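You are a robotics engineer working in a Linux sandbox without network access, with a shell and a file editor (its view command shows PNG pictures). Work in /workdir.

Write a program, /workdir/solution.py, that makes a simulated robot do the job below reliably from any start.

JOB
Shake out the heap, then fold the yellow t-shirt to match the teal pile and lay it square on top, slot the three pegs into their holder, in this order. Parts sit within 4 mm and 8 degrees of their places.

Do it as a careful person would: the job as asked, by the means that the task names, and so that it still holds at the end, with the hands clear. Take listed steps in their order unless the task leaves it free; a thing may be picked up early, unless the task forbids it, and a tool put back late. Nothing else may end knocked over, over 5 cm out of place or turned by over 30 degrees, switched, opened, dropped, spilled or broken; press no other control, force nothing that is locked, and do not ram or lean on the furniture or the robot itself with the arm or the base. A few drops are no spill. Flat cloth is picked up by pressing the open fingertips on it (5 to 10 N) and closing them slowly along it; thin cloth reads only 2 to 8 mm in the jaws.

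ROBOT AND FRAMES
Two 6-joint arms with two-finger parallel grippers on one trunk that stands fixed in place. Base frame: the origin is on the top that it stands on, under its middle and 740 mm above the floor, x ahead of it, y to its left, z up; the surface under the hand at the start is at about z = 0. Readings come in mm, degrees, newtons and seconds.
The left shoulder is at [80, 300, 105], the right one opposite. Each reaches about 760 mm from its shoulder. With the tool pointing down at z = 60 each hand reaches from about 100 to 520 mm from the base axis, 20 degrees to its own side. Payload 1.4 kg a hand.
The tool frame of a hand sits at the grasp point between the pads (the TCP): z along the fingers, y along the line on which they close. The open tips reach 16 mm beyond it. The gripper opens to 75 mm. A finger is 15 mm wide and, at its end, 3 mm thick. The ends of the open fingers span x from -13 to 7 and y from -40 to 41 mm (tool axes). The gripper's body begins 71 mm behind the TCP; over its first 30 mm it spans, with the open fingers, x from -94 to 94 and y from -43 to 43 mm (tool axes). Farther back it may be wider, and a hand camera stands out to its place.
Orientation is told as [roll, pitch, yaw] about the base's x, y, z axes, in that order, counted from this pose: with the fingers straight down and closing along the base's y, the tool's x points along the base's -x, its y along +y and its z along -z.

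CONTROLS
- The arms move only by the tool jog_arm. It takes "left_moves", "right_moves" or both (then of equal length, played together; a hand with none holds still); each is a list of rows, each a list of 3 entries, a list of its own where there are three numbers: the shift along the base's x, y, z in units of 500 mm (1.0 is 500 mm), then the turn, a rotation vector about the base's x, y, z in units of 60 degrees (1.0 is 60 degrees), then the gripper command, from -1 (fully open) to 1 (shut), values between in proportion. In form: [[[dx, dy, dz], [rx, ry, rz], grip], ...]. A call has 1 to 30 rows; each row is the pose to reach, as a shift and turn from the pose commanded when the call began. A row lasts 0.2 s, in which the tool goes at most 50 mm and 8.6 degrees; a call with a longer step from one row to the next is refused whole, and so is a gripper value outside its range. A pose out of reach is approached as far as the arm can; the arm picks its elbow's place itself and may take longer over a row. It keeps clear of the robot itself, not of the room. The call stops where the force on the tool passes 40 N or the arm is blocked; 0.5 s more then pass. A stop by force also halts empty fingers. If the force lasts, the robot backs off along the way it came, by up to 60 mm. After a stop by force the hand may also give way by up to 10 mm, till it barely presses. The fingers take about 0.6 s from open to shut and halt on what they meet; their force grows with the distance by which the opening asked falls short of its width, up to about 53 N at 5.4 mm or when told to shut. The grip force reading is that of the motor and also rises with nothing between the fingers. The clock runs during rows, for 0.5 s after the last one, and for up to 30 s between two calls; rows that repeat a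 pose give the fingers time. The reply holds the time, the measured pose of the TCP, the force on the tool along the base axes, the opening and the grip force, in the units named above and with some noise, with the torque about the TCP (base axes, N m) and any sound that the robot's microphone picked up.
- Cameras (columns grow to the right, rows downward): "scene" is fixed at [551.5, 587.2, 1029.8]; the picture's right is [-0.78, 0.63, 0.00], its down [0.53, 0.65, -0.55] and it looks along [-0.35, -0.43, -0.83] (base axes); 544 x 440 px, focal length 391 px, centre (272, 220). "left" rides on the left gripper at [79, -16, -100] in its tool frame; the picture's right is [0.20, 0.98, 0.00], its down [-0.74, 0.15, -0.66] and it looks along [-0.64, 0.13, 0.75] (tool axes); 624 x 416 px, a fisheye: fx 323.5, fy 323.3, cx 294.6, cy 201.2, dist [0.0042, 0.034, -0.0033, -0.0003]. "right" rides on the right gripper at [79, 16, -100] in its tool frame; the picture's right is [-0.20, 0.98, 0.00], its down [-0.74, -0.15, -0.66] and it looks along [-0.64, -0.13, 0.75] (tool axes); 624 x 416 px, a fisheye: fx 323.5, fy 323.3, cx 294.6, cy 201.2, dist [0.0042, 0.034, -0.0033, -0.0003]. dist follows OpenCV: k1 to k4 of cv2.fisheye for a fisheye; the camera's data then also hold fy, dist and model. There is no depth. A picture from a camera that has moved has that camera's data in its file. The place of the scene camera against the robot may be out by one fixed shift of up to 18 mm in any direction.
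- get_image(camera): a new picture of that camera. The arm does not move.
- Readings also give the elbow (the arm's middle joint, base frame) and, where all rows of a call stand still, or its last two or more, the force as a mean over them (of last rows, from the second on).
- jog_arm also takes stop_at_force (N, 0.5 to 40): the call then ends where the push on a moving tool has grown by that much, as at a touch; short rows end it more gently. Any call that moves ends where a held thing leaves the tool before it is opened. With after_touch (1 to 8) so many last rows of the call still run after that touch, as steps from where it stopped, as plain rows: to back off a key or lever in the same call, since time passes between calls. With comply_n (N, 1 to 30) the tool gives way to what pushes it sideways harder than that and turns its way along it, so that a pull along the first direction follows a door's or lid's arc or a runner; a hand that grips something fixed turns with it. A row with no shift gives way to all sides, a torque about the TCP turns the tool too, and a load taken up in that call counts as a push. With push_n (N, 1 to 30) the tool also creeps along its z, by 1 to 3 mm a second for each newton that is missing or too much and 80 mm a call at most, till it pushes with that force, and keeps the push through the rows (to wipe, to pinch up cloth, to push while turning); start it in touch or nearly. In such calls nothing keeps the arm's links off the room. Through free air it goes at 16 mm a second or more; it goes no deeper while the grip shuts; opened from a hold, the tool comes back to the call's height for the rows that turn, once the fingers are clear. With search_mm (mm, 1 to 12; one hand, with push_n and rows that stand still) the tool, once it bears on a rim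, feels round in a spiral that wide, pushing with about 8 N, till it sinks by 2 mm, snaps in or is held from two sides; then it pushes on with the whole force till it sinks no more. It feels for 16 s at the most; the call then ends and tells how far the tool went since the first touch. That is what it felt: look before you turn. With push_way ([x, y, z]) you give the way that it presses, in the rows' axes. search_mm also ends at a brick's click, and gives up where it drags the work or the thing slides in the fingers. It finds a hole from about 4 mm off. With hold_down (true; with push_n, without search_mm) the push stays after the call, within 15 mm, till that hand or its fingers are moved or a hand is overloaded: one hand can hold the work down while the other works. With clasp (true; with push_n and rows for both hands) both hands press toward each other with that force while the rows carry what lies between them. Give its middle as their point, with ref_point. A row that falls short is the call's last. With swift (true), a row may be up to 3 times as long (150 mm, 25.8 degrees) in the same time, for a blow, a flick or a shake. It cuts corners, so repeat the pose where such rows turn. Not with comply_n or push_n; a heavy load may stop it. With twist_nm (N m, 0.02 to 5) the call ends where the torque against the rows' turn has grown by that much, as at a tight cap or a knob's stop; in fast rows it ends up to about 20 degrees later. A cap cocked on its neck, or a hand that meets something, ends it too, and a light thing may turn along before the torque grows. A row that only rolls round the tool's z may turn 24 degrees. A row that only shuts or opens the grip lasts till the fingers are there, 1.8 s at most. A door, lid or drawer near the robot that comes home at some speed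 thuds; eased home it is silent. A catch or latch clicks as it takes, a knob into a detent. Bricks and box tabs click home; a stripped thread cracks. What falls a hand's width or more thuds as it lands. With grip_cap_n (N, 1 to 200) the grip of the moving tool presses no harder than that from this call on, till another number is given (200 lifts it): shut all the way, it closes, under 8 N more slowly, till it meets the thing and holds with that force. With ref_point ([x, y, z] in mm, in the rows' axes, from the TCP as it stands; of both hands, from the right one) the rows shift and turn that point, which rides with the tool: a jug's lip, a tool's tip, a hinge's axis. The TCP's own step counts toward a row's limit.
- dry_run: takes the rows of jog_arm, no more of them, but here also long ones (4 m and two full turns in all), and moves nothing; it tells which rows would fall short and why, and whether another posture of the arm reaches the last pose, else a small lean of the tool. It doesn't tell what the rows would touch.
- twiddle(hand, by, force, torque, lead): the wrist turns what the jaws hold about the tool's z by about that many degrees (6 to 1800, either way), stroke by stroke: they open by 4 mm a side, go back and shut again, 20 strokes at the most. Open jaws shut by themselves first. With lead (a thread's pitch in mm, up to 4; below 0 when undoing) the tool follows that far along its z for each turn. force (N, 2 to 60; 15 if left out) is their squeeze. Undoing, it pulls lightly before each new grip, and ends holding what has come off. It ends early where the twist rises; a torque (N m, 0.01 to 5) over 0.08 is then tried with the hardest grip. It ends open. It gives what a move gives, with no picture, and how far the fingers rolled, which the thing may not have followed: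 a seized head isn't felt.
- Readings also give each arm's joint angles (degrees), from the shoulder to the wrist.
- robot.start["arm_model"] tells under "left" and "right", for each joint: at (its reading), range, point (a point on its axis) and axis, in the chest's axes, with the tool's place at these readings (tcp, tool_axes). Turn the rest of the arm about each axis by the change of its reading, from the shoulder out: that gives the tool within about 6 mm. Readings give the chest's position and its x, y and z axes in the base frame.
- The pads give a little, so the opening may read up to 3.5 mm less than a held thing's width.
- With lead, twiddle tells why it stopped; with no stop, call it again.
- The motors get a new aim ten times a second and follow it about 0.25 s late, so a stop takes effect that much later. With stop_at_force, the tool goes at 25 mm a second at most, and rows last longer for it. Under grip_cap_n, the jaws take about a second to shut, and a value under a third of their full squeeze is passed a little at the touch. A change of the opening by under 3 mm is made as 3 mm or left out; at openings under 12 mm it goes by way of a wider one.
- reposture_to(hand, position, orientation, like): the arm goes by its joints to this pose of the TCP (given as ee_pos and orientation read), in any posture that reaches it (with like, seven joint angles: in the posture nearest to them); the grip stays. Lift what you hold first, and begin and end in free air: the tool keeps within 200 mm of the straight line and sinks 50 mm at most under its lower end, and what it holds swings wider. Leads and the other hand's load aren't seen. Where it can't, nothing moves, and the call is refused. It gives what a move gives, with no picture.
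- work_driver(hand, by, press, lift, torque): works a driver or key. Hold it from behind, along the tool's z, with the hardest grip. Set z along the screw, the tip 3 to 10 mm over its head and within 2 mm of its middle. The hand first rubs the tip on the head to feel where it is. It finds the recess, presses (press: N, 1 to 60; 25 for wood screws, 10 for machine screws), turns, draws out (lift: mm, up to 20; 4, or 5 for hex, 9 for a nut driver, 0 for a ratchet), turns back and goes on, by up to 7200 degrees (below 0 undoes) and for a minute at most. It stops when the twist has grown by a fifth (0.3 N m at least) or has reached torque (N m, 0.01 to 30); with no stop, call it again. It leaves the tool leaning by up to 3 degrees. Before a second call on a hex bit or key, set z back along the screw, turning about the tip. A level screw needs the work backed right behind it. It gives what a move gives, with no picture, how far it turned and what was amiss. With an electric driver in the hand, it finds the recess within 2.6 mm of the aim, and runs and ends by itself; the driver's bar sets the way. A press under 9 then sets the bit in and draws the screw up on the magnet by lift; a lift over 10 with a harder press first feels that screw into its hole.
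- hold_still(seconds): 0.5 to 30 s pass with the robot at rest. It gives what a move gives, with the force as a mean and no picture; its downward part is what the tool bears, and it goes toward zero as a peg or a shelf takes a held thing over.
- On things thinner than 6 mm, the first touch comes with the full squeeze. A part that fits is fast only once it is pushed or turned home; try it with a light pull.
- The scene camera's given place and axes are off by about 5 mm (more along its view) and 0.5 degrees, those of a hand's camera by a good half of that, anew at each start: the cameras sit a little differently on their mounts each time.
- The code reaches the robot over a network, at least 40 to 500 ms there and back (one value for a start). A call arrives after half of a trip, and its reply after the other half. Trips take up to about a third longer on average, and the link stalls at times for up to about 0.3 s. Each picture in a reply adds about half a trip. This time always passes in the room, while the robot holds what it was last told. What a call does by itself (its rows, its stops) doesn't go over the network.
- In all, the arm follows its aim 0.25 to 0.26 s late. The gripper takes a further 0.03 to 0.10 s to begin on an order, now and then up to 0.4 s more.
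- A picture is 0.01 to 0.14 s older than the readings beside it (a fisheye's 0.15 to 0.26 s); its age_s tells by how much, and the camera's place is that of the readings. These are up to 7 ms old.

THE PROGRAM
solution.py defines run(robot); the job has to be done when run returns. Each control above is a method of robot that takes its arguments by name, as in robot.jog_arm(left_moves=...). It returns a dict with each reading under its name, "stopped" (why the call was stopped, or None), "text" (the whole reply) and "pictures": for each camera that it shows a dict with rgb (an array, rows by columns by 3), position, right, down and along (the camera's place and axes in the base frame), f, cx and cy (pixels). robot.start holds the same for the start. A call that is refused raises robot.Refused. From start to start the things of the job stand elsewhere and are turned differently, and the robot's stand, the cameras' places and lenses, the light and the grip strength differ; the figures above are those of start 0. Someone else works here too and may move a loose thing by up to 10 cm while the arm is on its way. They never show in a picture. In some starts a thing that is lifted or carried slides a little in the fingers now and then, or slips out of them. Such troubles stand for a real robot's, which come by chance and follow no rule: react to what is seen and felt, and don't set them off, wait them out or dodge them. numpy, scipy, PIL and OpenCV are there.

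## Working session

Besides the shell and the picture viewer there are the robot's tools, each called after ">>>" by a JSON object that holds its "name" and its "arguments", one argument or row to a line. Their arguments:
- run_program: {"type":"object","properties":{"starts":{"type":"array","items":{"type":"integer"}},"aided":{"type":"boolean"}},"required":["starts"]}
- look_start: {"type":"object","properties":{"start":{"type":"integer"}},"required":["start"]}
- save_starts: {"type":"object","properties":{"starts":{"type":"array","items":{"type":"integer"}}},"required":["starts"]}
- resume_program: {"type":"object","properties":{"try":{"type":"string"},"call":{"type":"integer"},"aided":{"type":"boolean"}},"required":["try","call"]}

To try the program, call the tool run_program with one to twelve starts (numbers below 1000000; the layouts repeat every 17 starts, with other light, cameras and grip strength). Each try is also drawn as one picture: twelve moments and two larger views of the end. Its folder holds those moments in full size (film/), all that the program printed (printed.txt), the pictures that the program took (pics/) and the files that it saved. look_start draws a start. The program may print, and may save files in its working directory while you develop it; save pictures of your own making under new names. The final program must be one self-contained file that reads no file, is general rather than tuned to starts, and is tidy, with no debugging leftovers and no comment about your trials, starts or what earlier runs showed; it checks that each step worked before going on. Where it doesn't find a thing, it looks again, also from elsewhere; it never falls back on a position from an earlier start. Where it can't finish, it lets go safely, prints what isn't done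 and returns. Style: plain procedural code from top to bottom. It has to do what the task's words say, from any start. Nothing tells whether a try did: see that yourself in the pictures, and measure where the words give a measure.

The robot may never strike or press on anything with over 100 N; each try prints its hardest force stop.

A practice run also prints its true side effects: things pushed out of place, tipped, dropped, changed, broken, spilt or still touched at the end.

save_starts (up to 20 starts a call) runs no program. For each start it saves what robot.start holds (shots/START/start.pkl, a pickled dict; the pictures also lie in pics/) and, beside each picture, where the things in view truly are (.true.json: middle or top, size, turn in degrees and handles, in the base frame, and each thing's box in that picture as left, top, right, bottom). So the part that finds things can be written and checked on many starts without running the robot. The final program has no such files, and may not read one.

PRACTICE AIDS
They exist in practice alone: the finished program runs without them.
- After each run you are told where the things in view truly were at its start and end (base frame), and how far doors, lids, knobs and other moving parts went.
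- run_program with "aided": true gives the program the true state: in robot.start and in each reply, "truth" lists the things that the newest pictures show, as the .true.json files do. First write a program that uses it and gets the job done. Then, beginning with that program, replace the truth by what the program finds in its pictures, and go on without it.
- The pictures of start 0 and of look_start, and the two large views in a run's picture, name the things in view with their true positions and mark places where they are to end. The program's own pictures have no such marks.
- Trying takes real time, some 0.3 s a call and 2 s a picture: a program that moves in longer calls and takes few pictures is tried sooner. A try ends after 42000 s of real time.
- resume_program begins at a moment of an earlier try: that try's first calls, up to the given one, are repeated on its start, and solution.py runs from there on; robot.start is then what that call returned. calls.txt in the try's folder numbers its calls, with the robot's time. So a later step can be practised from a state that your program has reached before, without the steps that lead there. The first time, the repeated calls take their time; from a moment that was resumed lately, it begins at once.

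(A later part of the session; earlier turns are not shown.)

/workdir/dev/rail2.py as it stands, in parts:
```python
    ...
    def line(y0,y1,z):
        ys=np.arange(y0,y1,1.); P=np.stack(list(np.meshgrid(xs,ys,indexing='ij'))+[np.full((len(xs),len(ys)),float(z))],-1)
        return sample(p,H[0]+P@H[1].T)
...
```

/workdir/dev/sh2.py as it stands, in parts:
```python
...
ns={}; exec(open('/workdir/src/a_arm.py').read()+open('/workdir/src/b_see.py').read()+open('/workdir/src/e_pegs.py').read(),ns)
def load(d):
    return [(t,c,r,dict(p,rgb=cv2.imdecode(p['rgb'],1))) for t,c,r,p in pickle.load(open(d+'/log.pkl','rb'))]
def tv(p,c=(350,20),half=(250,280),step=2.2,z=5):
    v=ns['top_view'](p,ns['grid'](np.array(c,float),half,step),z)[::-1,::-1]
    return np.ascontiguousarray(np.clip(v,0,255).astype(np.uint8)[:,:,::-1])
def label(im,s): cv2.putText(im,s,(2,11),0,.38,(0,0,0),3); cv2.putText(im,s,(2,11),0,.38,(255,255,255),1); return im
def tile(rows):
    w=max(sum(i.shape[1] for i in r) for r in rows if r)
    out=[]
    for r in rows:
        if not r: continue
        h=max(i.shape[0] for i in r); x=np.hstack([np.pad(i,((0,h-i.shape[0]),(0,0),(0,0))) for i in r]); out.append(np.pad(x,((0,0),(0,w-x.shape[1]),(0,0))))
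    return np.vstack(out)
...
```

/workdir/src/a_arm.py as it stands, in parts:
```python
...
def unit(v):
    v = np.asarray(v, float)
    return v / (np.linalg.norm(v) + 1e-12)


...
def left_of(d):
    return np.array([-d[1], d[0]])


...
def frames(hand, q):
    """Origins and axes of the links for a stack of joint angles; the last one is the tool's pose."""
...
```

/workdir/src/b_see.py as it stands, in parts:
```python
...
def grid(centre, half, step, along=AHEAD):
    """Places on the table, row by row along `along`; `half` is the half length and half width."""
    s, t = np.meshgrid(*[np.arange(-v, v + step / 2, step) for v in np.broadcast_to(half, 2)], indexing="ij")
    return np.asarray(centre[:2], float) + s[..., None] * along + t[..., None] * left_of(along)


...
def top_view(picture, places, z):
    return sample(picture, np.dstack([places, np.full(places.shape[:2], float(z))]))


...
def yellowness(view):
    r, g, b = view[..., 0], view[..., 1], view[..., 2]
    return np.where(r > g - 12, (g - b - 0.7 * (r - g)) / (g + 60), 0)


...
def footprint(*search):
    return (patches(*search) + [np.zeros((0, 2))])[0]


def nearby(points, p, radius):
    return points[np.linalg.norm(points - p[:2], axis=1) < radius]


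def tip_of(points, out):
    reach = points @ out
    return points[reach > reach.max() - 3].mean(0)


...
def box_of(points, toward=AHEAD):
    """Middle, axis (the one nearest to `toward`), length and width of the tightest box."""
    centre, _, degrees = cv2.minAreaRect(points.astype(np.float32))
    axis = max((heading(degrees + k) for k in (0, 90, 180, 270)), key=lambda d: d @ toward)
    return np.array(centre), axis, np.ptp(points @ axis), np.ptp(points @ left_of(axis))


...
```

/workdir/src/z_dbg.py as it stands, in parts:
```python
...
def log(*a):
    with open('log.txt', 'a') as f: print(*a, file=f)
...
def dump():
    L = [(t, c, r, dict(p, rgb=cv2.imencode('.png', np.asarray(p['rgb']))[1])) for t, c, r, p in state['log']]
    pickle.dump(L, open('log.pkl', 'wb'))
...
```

View /tmp/m.png

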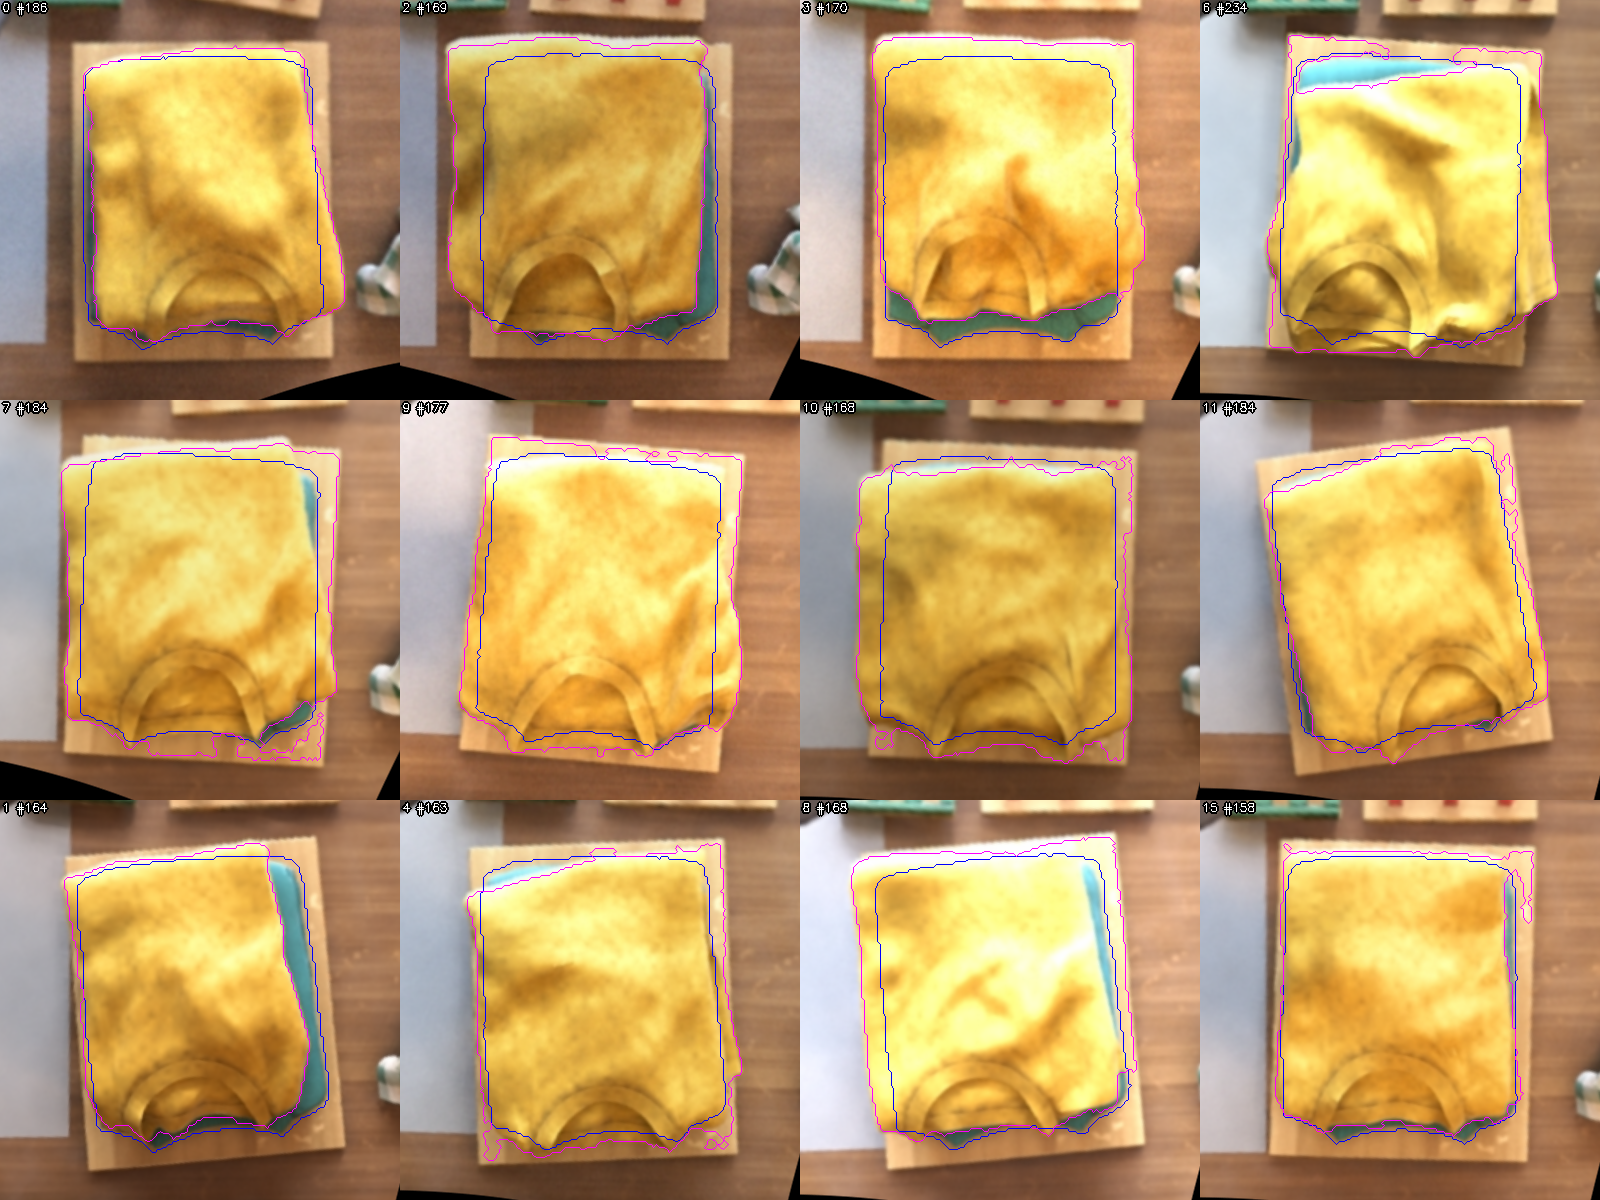

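```bash
cd /workdir; cat > dev/seq.py <<'E'
# seq.py out runs... : scene views of the shake-outs after undo with truth corners and chosen pinches
import sys; sys.path.insert(0,'/workdir/dev')
from sh2 import *
rows=[]; st=2.7; c=np.array([350,20.]); half=(260,330)
for d in sys.argv[2:]:
    L=load(d); T=open(d+'/log.txt').read(); row=[]
    k=[i for i,e in enumerate(L) if e[0].endswith('undo')][0]
    E=[e for e in L[k:] if e[1]=='scene' and re.search(r'shake_out.see_shirt',e[0])]+[L[-1]]
    for j,(t,cm,r,p) in enumerate(E):
        im=tv(p,c,half,st,5); px=lambda P:tuple(int(v) for v in ((np.array(half)-(np.array(P[:2])-c))/st)[::-1])
        y=[k for k in r['truth'] or [] if 'yellow' in k['name']]
        if y:
            for i,q in enumerate(y[0]['own_corners']): cv2.circle(im,px(q),3,(0,0,255) if i<2 else (255,0,0),-1)
        seg=T.split('TRUTH #%d '%r['n'])[-1]; seg=seg.split('TRUTH #%d '%E[j+1][2]['n'])[0] if j+1<len(E) else ''
        for h,x,yy in re.findall(r'refine (\w+) \[ *(-?\d+)\. +(-?\d+)\.',seg): cv2.circle(im,px((float(x),float(yy))),6,(0,160,0),2)
        f=re.search(r'fit ([\d.]+) width (\d+)',seg); w=re.search(r'WAY (\w+)|(lay_in_lane|lay_crosswise)',seg); sp=re.findall(r'span (\d+)',seg)
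        row.append(label(im,'%s #%d %s %s %s %s'%(d.split('start')[-1],r['n'],f[1]+'/'+f[2] if f else '',(w[1] or w[2][4:]) if w else '',sp[-1] if sp else '','SLIP' if 'SETBACK' in seg else '')))
    rows.append(row)
cv2.imwrite(sys.argv[1],tile(rows))
E
python dev/seq.py /tmp/s1.png runs/033_start{0,2,3,6,7,9}; python dev/seq.py /tmp/s2.png runs/033_start{10,11,1,4,8,15}
```

```text
(no output)
```

View /tmp/s1.png

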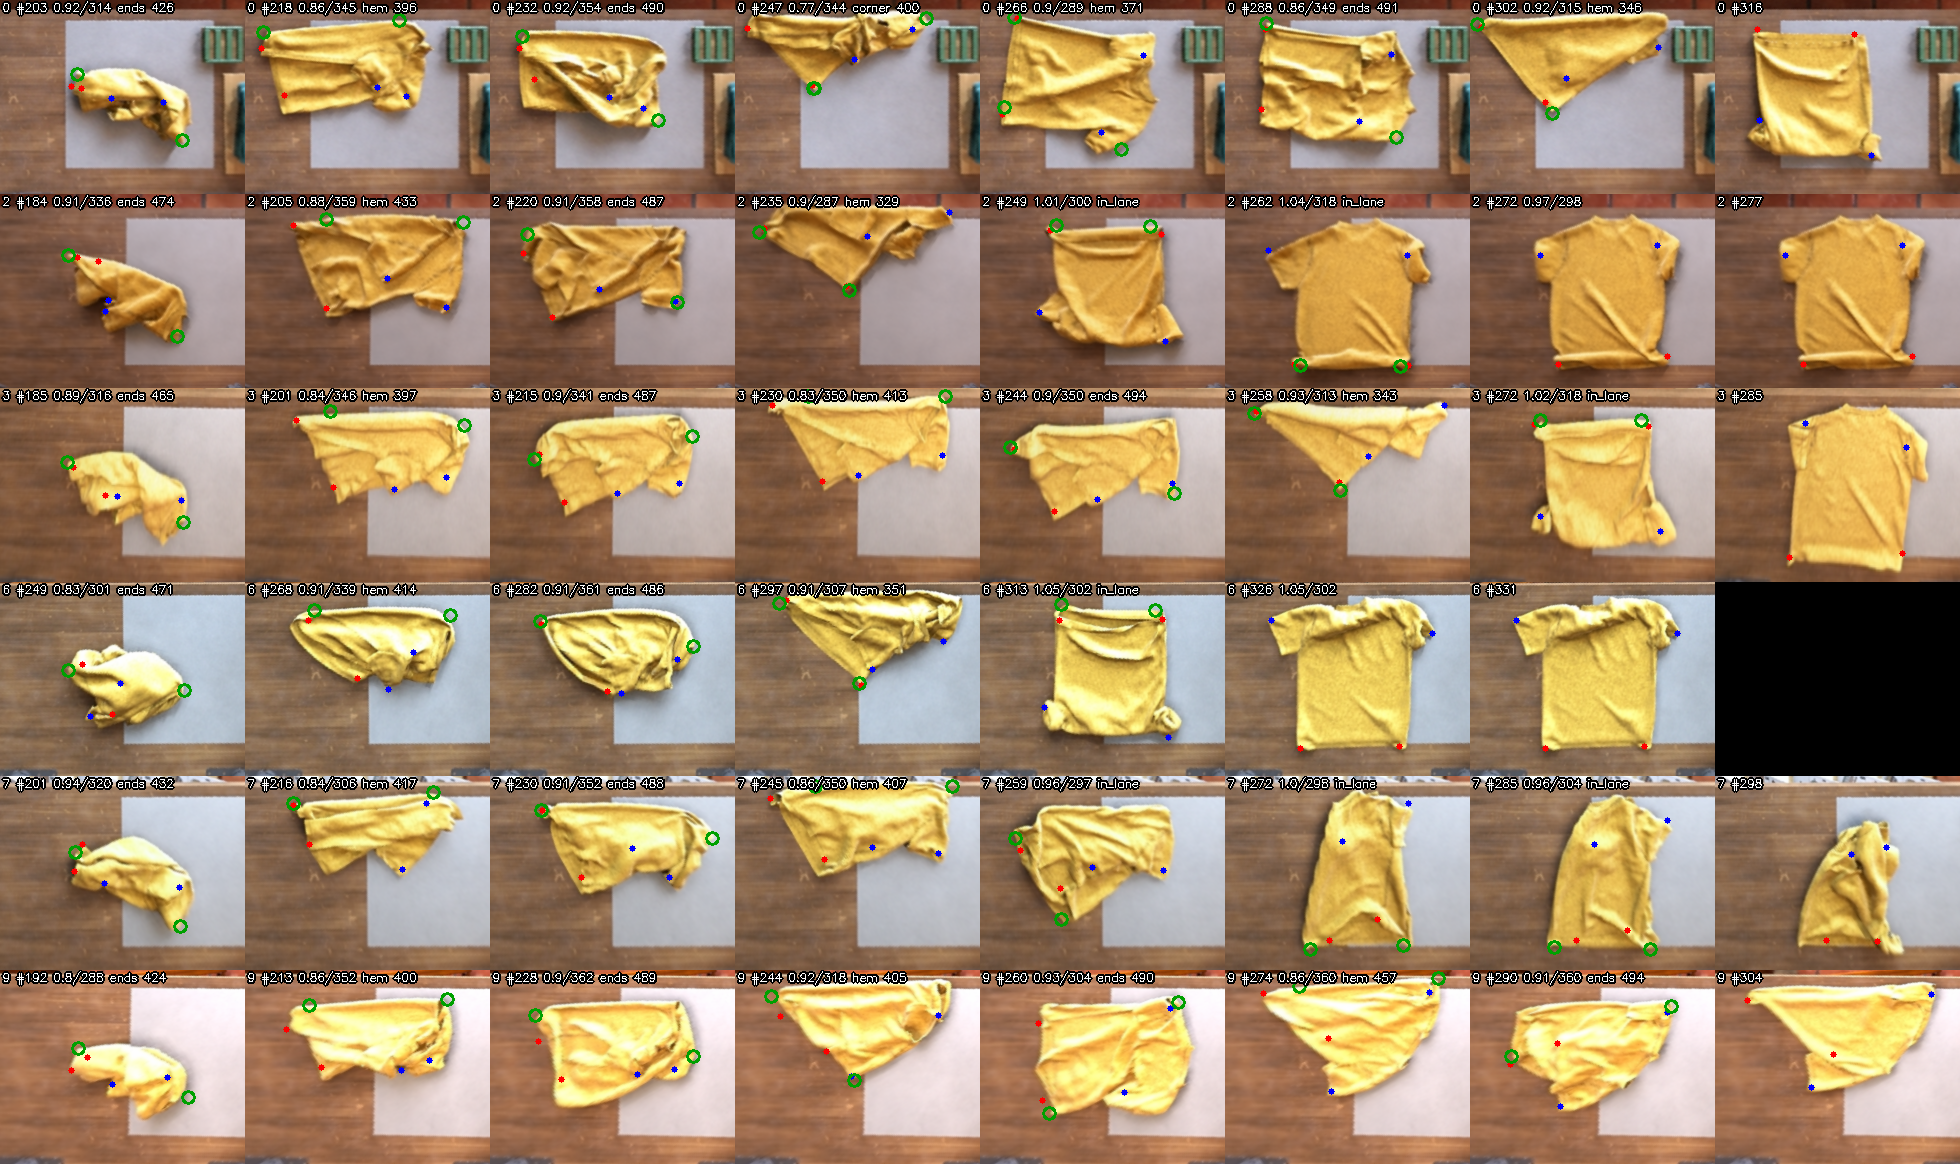

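View /tmp/s2.png

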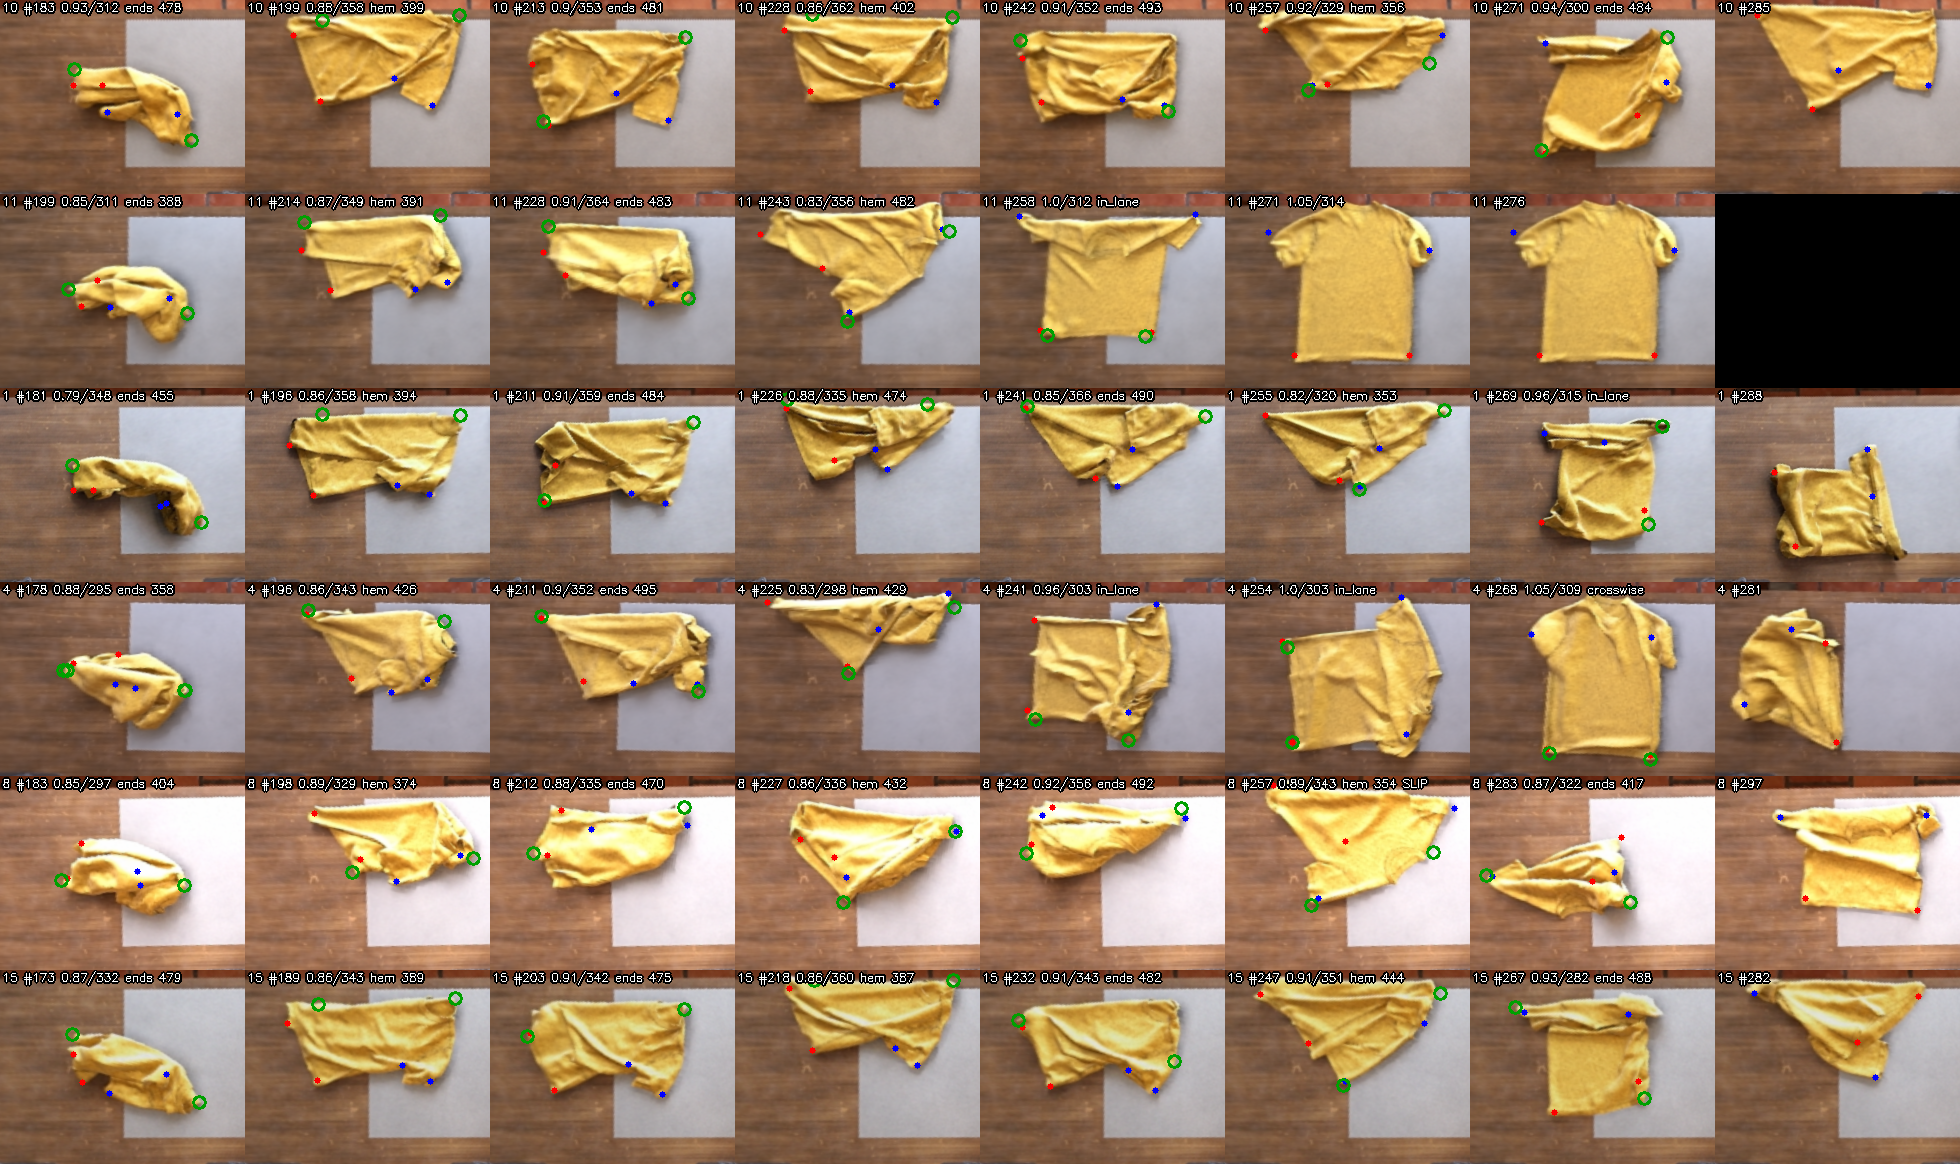

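```bash
cd /workdir; cat > dev/board.py <<'E'
import sys; sys.path.insert(0,'/workdir/dev')
from sh2 import *
globals().update({k:v for k,v in ns.items() if not k.startswith('__') and k not in('load','tile','label')})
out=[]
for d in sys.argv[1:]:
    L=load(d); Pp=None
    for t,c,r,p in L:
        if re.search('stack.see_pile',t) and c=='right': Pp=p
        if ('stack_fault' in t or 'see_stack.see_folded' in t) and c=='right':
            P=footprint(Pp,teal,(280,-430),330,2,(38,)); out.append((d,Pp,p,P))
            ctr,u=box_of(P)[:2]; G=grid(ctr,150,2,u); s=(G-ctr)@u; w=(G-ctr)@left_of(u)
            a,b=top_view(Pp,G,8),top_view(p,G,58)
            ring=(abs(s)<118)&(abs(w)>97)&(abs(w)<104)|(abs(w)<90)&(abs(s)>120)&(abs(s)<126)
            inner=(abs(s)<85)&(abs(w)<70)
            print(d[5:].ljust(12),'board',np.median(a[ring],0).round(),np.percentile(yellowness(a)[ring],[50,95]).round(2),'shirt',np.median(b[inner],0).round(),np.percentile(yellowness(b)[inner],[2,10,50]).round(2))
pickle.dump(out,open('/tmp/stacks.pkl','wb'))
E
python dev/board.py runs/033* runs/032_start{0,2,3,4,5,9,11,12,13,14}; for d in runs/031* runs/032* runs/033*; do sed '/calibrate/q' $d/log.txt | grep -oP "fit \K[\d.]+" | tr '\n' ' '; echo -n "| "; done
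```

```text
033_start0   board [201. 168. 121.] [0.07 0.09] shirt [226. 177.  74.] [0.19 0.22 0.29]
033_start1   board [176. 138.  96.] [0.09 0.1 ] shirt [225. 169.  66.] [0.14 0.18 0.28]
033_start10  board [201. 160. 110.] [0.11 0.12] shirt [219. 168.  64.] [0.22 0.25 0.31]
033_start11  board [206. 175. 126.] [0.09 0.11] shirt [253. 199.  82.] [0.24 0.27 0.31]
033_start15  board [212. 164. 114.] [0.09 0.11] shirt [246. 187.  76.] [0.23 0.25 0.29]
033_start2   board [190. 150. 112.] [0.07 0.09] shirt [203. 151.  59.] [0.18 0.22 0.27]
033_start3   board [220. 177. 118.] [0.11 0.13] shirt [253. 194.  79.] [0.19 0.22 0.29]
033_start4   board [214. 179. 129.] [0.11 0.14] shirt [240. 193.  79.] [0.23 0.27 0.32]
033_start6   board [219. 191. 140.] [0.12 0.13] shirt [253. 218.  94.] [0.09 0.24 0.32]
033_start7   board [216. 174. 125.] [0.11 0.13] shirt [240. 198.  90.] [0.22 0.25 0.3 ]
033_start8   board [231. 193. 149.] [0.09 0.11] shirt [254. 242. 122.] [0.12 0.22 0.32]
033_start9   board [235. 181. 125.] [0.1  0.16] shirt [254. 211.  95.] [0.24 0.26 0.32]
032_start0   board [181. 149. 107.] [0.08 0.09] shirt [223. 174.  73.] [0.2  0.24 0.29]
032_start2   board [151. 118.  86.] [0.07 0.08] shirt [175. 127.  48.] [0.17 0.19 0.25]
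032_start3   board [200. 156. 102.] [0.09 0.11] shirt [251. 187.  71.] [0.2  0.23 0.29]
032_start4   board [176. 155. 111.] [0.1  0.12] shirt [252. 204.  86.] [0.   0.25 0.32]
032_start5   board [220. 166. 119.] [0.07 0.12] shirt [254. 193.  77.] [0.17 0.21 0.29]
032_start9   board [212. 162. 111.] [0.1  0.12] shirt [254. 199.  75.] [0.23 0.25 0.33]
032_start11  board [173. 150. 105.] [0.08 0.1 ] shirt [254. 202.  83.] [0.15 0.26 0.32]
032_start12  board [202. 154. 101.] [0.09 0.1 ] shirt [232. 167.  60.] [0.22 0.23 0.27]
032_start13  board [177. 147. 110.] [0.08 0.1 ] shirt [227. 174.  71.] [0.13 0.18 0.28]
032_start14  board [208. 158.  99.] [0.11 0.12] shirt [242. 176.  63.] [0.19 0.23 0.29]
0.61 1.05 1.05 | 0.56 1.05 1.05 | 0.6 1.05 1.05 | 0.7 1.05 1.05 | 0.64 1.05 1.05 | 0.54 1.05 1.05 | 0.59 1.05 1.05 | 0.91 1.05 1.03 | 0.61 1.05 1.05 | 0.62 1.05 1.05 | 0.86 1.05 1.05 | 0.6 1.05 1.05 | 0.59 1.05 1.03 1.05 | 0.61 1.05 1.05 | 0.87 1.05 1.04 1.05 | 0.9 1.05 1.05 | 0.55 1.05 1.05 | 0.59 1.05 1.0 1.05 | 0.66 1.05 1.02 1.03 | 0.74 1.05 1.04 1.05 | 0.86 1.05 1.05 | 0.6 1.02 1.02 1.05 | 0.62 0.81 1.02 | 0.8 1.03 1.03 1.05 | 0.59 1.05 1.04 1.05 | 0.58 1.05 1.05 | 0.73 1.05 1.04 1.05 | 0.87 1.05 1.04 1.05 | 0.59 1.05 1.05 | 0.67 1.05 0.99 1.05 | 0.74 1.05 1.01 1.04 | 0.86 1.05 1.05 | 0.63 0.86 0.84 0.9 1.05 1.02 1.04 1.03 | 0.6 1.04 1.02 1.05 | 0.59 1.05 1.05 | 0.81 1.0 1.02 1.05 | 
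```

```bash
cd /workdir; cat > dev/hemside.py <<'E'
import sys; sys.path.insert(0,'/workdir/dev')
from sh2 import *
globals().update({k:v for k,v in ns.items() if not k.startswith('__') and k not in('load','tile','label')})
F=[]
for d in sys.argv[1:]:
    L=load(d); T=open(d+'/log.txt').read(); prev=None
    E=[e for e in L if e[1]=='scene' and re.search(r'shake_out.see_shirt$',e[0])]+[L[-1]]
    for j,(t,cm,r,p) in enumerate(E):
        seg=T.split('TRUTH #%d '%r['n'])[-1]; seg=seg.split('TRUTH #%d '%E[j+1][2]['n'])[0] if j+1<len(E) else ''
        w=re.search(r'WAY (\w+)',seg); y=[k for k in r['truth'] or [] if 'yellow' in k['name']]
        if y and (w or j+1==len(E)): F.append((d.split('start')[-1],r['n'],prev,footprint(p,yellow,(350,60),(300,560),2,(3,)),np.array(y[0]['own_corners'])[:,:2],tv(p,(350,20),(260,330),2.7,5)))
        prev=w[1] if w and 'undo' not in seg and 'SETBACK' not in seg else None
pickle.dump(F,open('/tmp/frames.pkl','wb')); print(len(F))
E
python dev/hemside.py runs/033*; cat > /tmp/hs.py <<'E'
import sys; sys.path.insert(0,'/workdir/dev')
from sh2 import *
globals().update({k:v for k,v in ns.items() if not k.startswith('__') and k not in('load','tile','label')})
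F=pickle.load(open('/tmp/frames.pkl','rb')); ims=[]
def cand(P,sg):
    A=tip_of(P,unit([.6,sg])); near=nearby(P,A,350); B=tip_of(near,unit([-1,.4*sg]))
    e=unit(B-A); inn=left_of(e)*sg; d=np.linalg.norm(B-A)
    s=(P-A)@e; t=(P-A)@inn
    prof=np.array([t[abs(s-k)<4].min() for k in np.linspace(.1,.9,15)*d])
    return A,B,d,abs(prof).mean(),prof.mean()
for name,n,prev,P,C,im in F:
    if prev!='ends': continue
    o=[]; px=lambda Q:tuple(int(v) for v in ((np.array([260,330])-(np.array(Q[:2])-[350,20]))/2.7)[::-1])
    for sg in (1,-1):
        A,B,d,rough,m=cand(P,sg); err=min(max(np.linalg.norm(A-C[i]),np.linalg.norm(B-C[1-i])) for i in(0,1))
        o.append('d %3.0f rough %4.1f mean %4.0f err %3.0f'%(d,rough,m,err)); cv2.line(im,px(A),px(B),(0,160,0) if sg>0 else (255,0,0),2)
    for q in C[:2]: cv2.circle(im,px(q),3,(0,0,255),-1)
    print(name.ljust(3),n,*o,sep='   '); ims.append(label(im,'%s #%d'%(name,n)))
cv2.imwrite('/tmp/h.png',tile([ims[i:i+8] for i in range(0,len(ims),8)]))
E
python /tmp/hs.py
```

```text
93
0     218   d 218 rough  8.9 mean   -9 err  49   d 209 rough 17.9 mean  -18 err 431
0     247   d 253 rough 12.3 mean  -12 err  32   d 346 rough 16.3 mean   -7 err 356
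0     302   d 304 rough 11.6 mean  -12 err  24   d 347 rough 23.3 mean  -23 err 404
1     196   d 206 rough 14.0 mean  -14 err  62   d 215 rough 15.5 mean  -15 err 443
1     226   d 216 rough 16.9 mean  -17 err  66   d 238 rough 16.0 mean  -16 err 354
1     255   d 243 rough 11.5 mean  -12 err  44   d 289 rough 15.8 mean  -15 err 344
10    199   d 242 rough  5.0 mean   -5 err  49   d 248 rough 17.3 mean  -17 err 432
10    228   d 238 rough  7.2 mean   -7 err  42   d 236 rough 13.0 mean  -13 err 448
10    257   d 239 rough 17.4 mean   12 err  44   d 221 rough 18.5 mean  -19 err 376
10    285   d 298 rough  5.4 mean   -3 err  10   d 210 rough 15.3 mean  -15 err 471
11    214   d 209 rough 13.1 mean  -10 err  70   d 180 rough 28.7 mean  -29 err 380
11    243   d 339 rough 24.0 mean   -3 err 145   d 335 rough 43.7 mean  -44 err 361
15    189   d 234 rough  8.6 mean   -9 err  54   d 235 rough 24.1 mean  -24 err 425
15    218   d 212 rough 10.4 mean  -10 err  30   d 238 rough 20.3 mean  -20 err 417
15    247   d 343 rough 12.5 mean  -10 err 134   d 337 rough 35.7 mean  -36 err 374
15    282   d 333 rough 13.8 mean    9 err 333   d 276 rough 12.3 mean   11 err 107
2     205   d 263 rough  8.5 mean   -8 err  19   d 222 rough 17.7 mean  -18 err 454
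2     235   d 277 rough 14.5 mean  -14 err  21   d 336 rough 13.7 mean    2 err 338
3     201   d 257 rough  7.1 mean    7 err  44   d 171 rough 15.6 mean  -16 err 452
3     230   d 271 rough  7.4 mean    7 err  22   d 193 rough 14.5 mean  -14 err 463
3     258   d 308 rough  5.1 mean    5 err  20   d 235 rough 27.9 mean  -10 err 379
4     196   d 254 rough  7.4 mean    7 err  38   d 144 rough 14.6 mean  -15 err 388
4     225   d 280 rough  4.1 mean    3 err  14   d 167 rough 15.8 mean  -16 err 416
6     268   d 217 rough 19.3 mean  -19 err  52   d 167 rough 15.3 mean  -15 err 373
6     297   d 302 rough 20.9 mean  -21 err  13   d 347 rough 22.4 mean  -20 err 355
7     216   d 201 rough  7.8 mean   -7 err  88   d 232 rough  9.4 mean   -9 err 414
7     245   d 247 rough  4.4 mean   -4 err  48   d 187 rough  6.9 mean   -5 err 487
8     198   d 205 rough 11.0 mean   10 err  36   d 156 rough 30.5 mean  -30 err 353
8     227   d 283 rough 37.6 mean  -38 err 116   d 248 rough 23.8 mean  -24 err 336
8     257   d 325 rough 21.0 mean   18 err 187   d 268 rough 19.9 mean  -20 err 418
8     297   d 258 rough 26.6 mean   26 err 306   d 291 rough 11.8 mean   -2 err 294
9     213   d 201 rough  8.4 mean   -3 err  52   d 168 rough 16.9 mean  -17 err 424
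9     244   d 296 rough 16.5 mean  -17 err  87   d 319 rough 36.9 mean  -37 err 383
9     274   d 325 rough 17.5 mean   15 err 151   d 340 rough 40.7 mean  -41 err 381
9     304   d 315 rough 29.4 mean   28 err 114   d 266 rough 20.8 mean  -21 err 423
```

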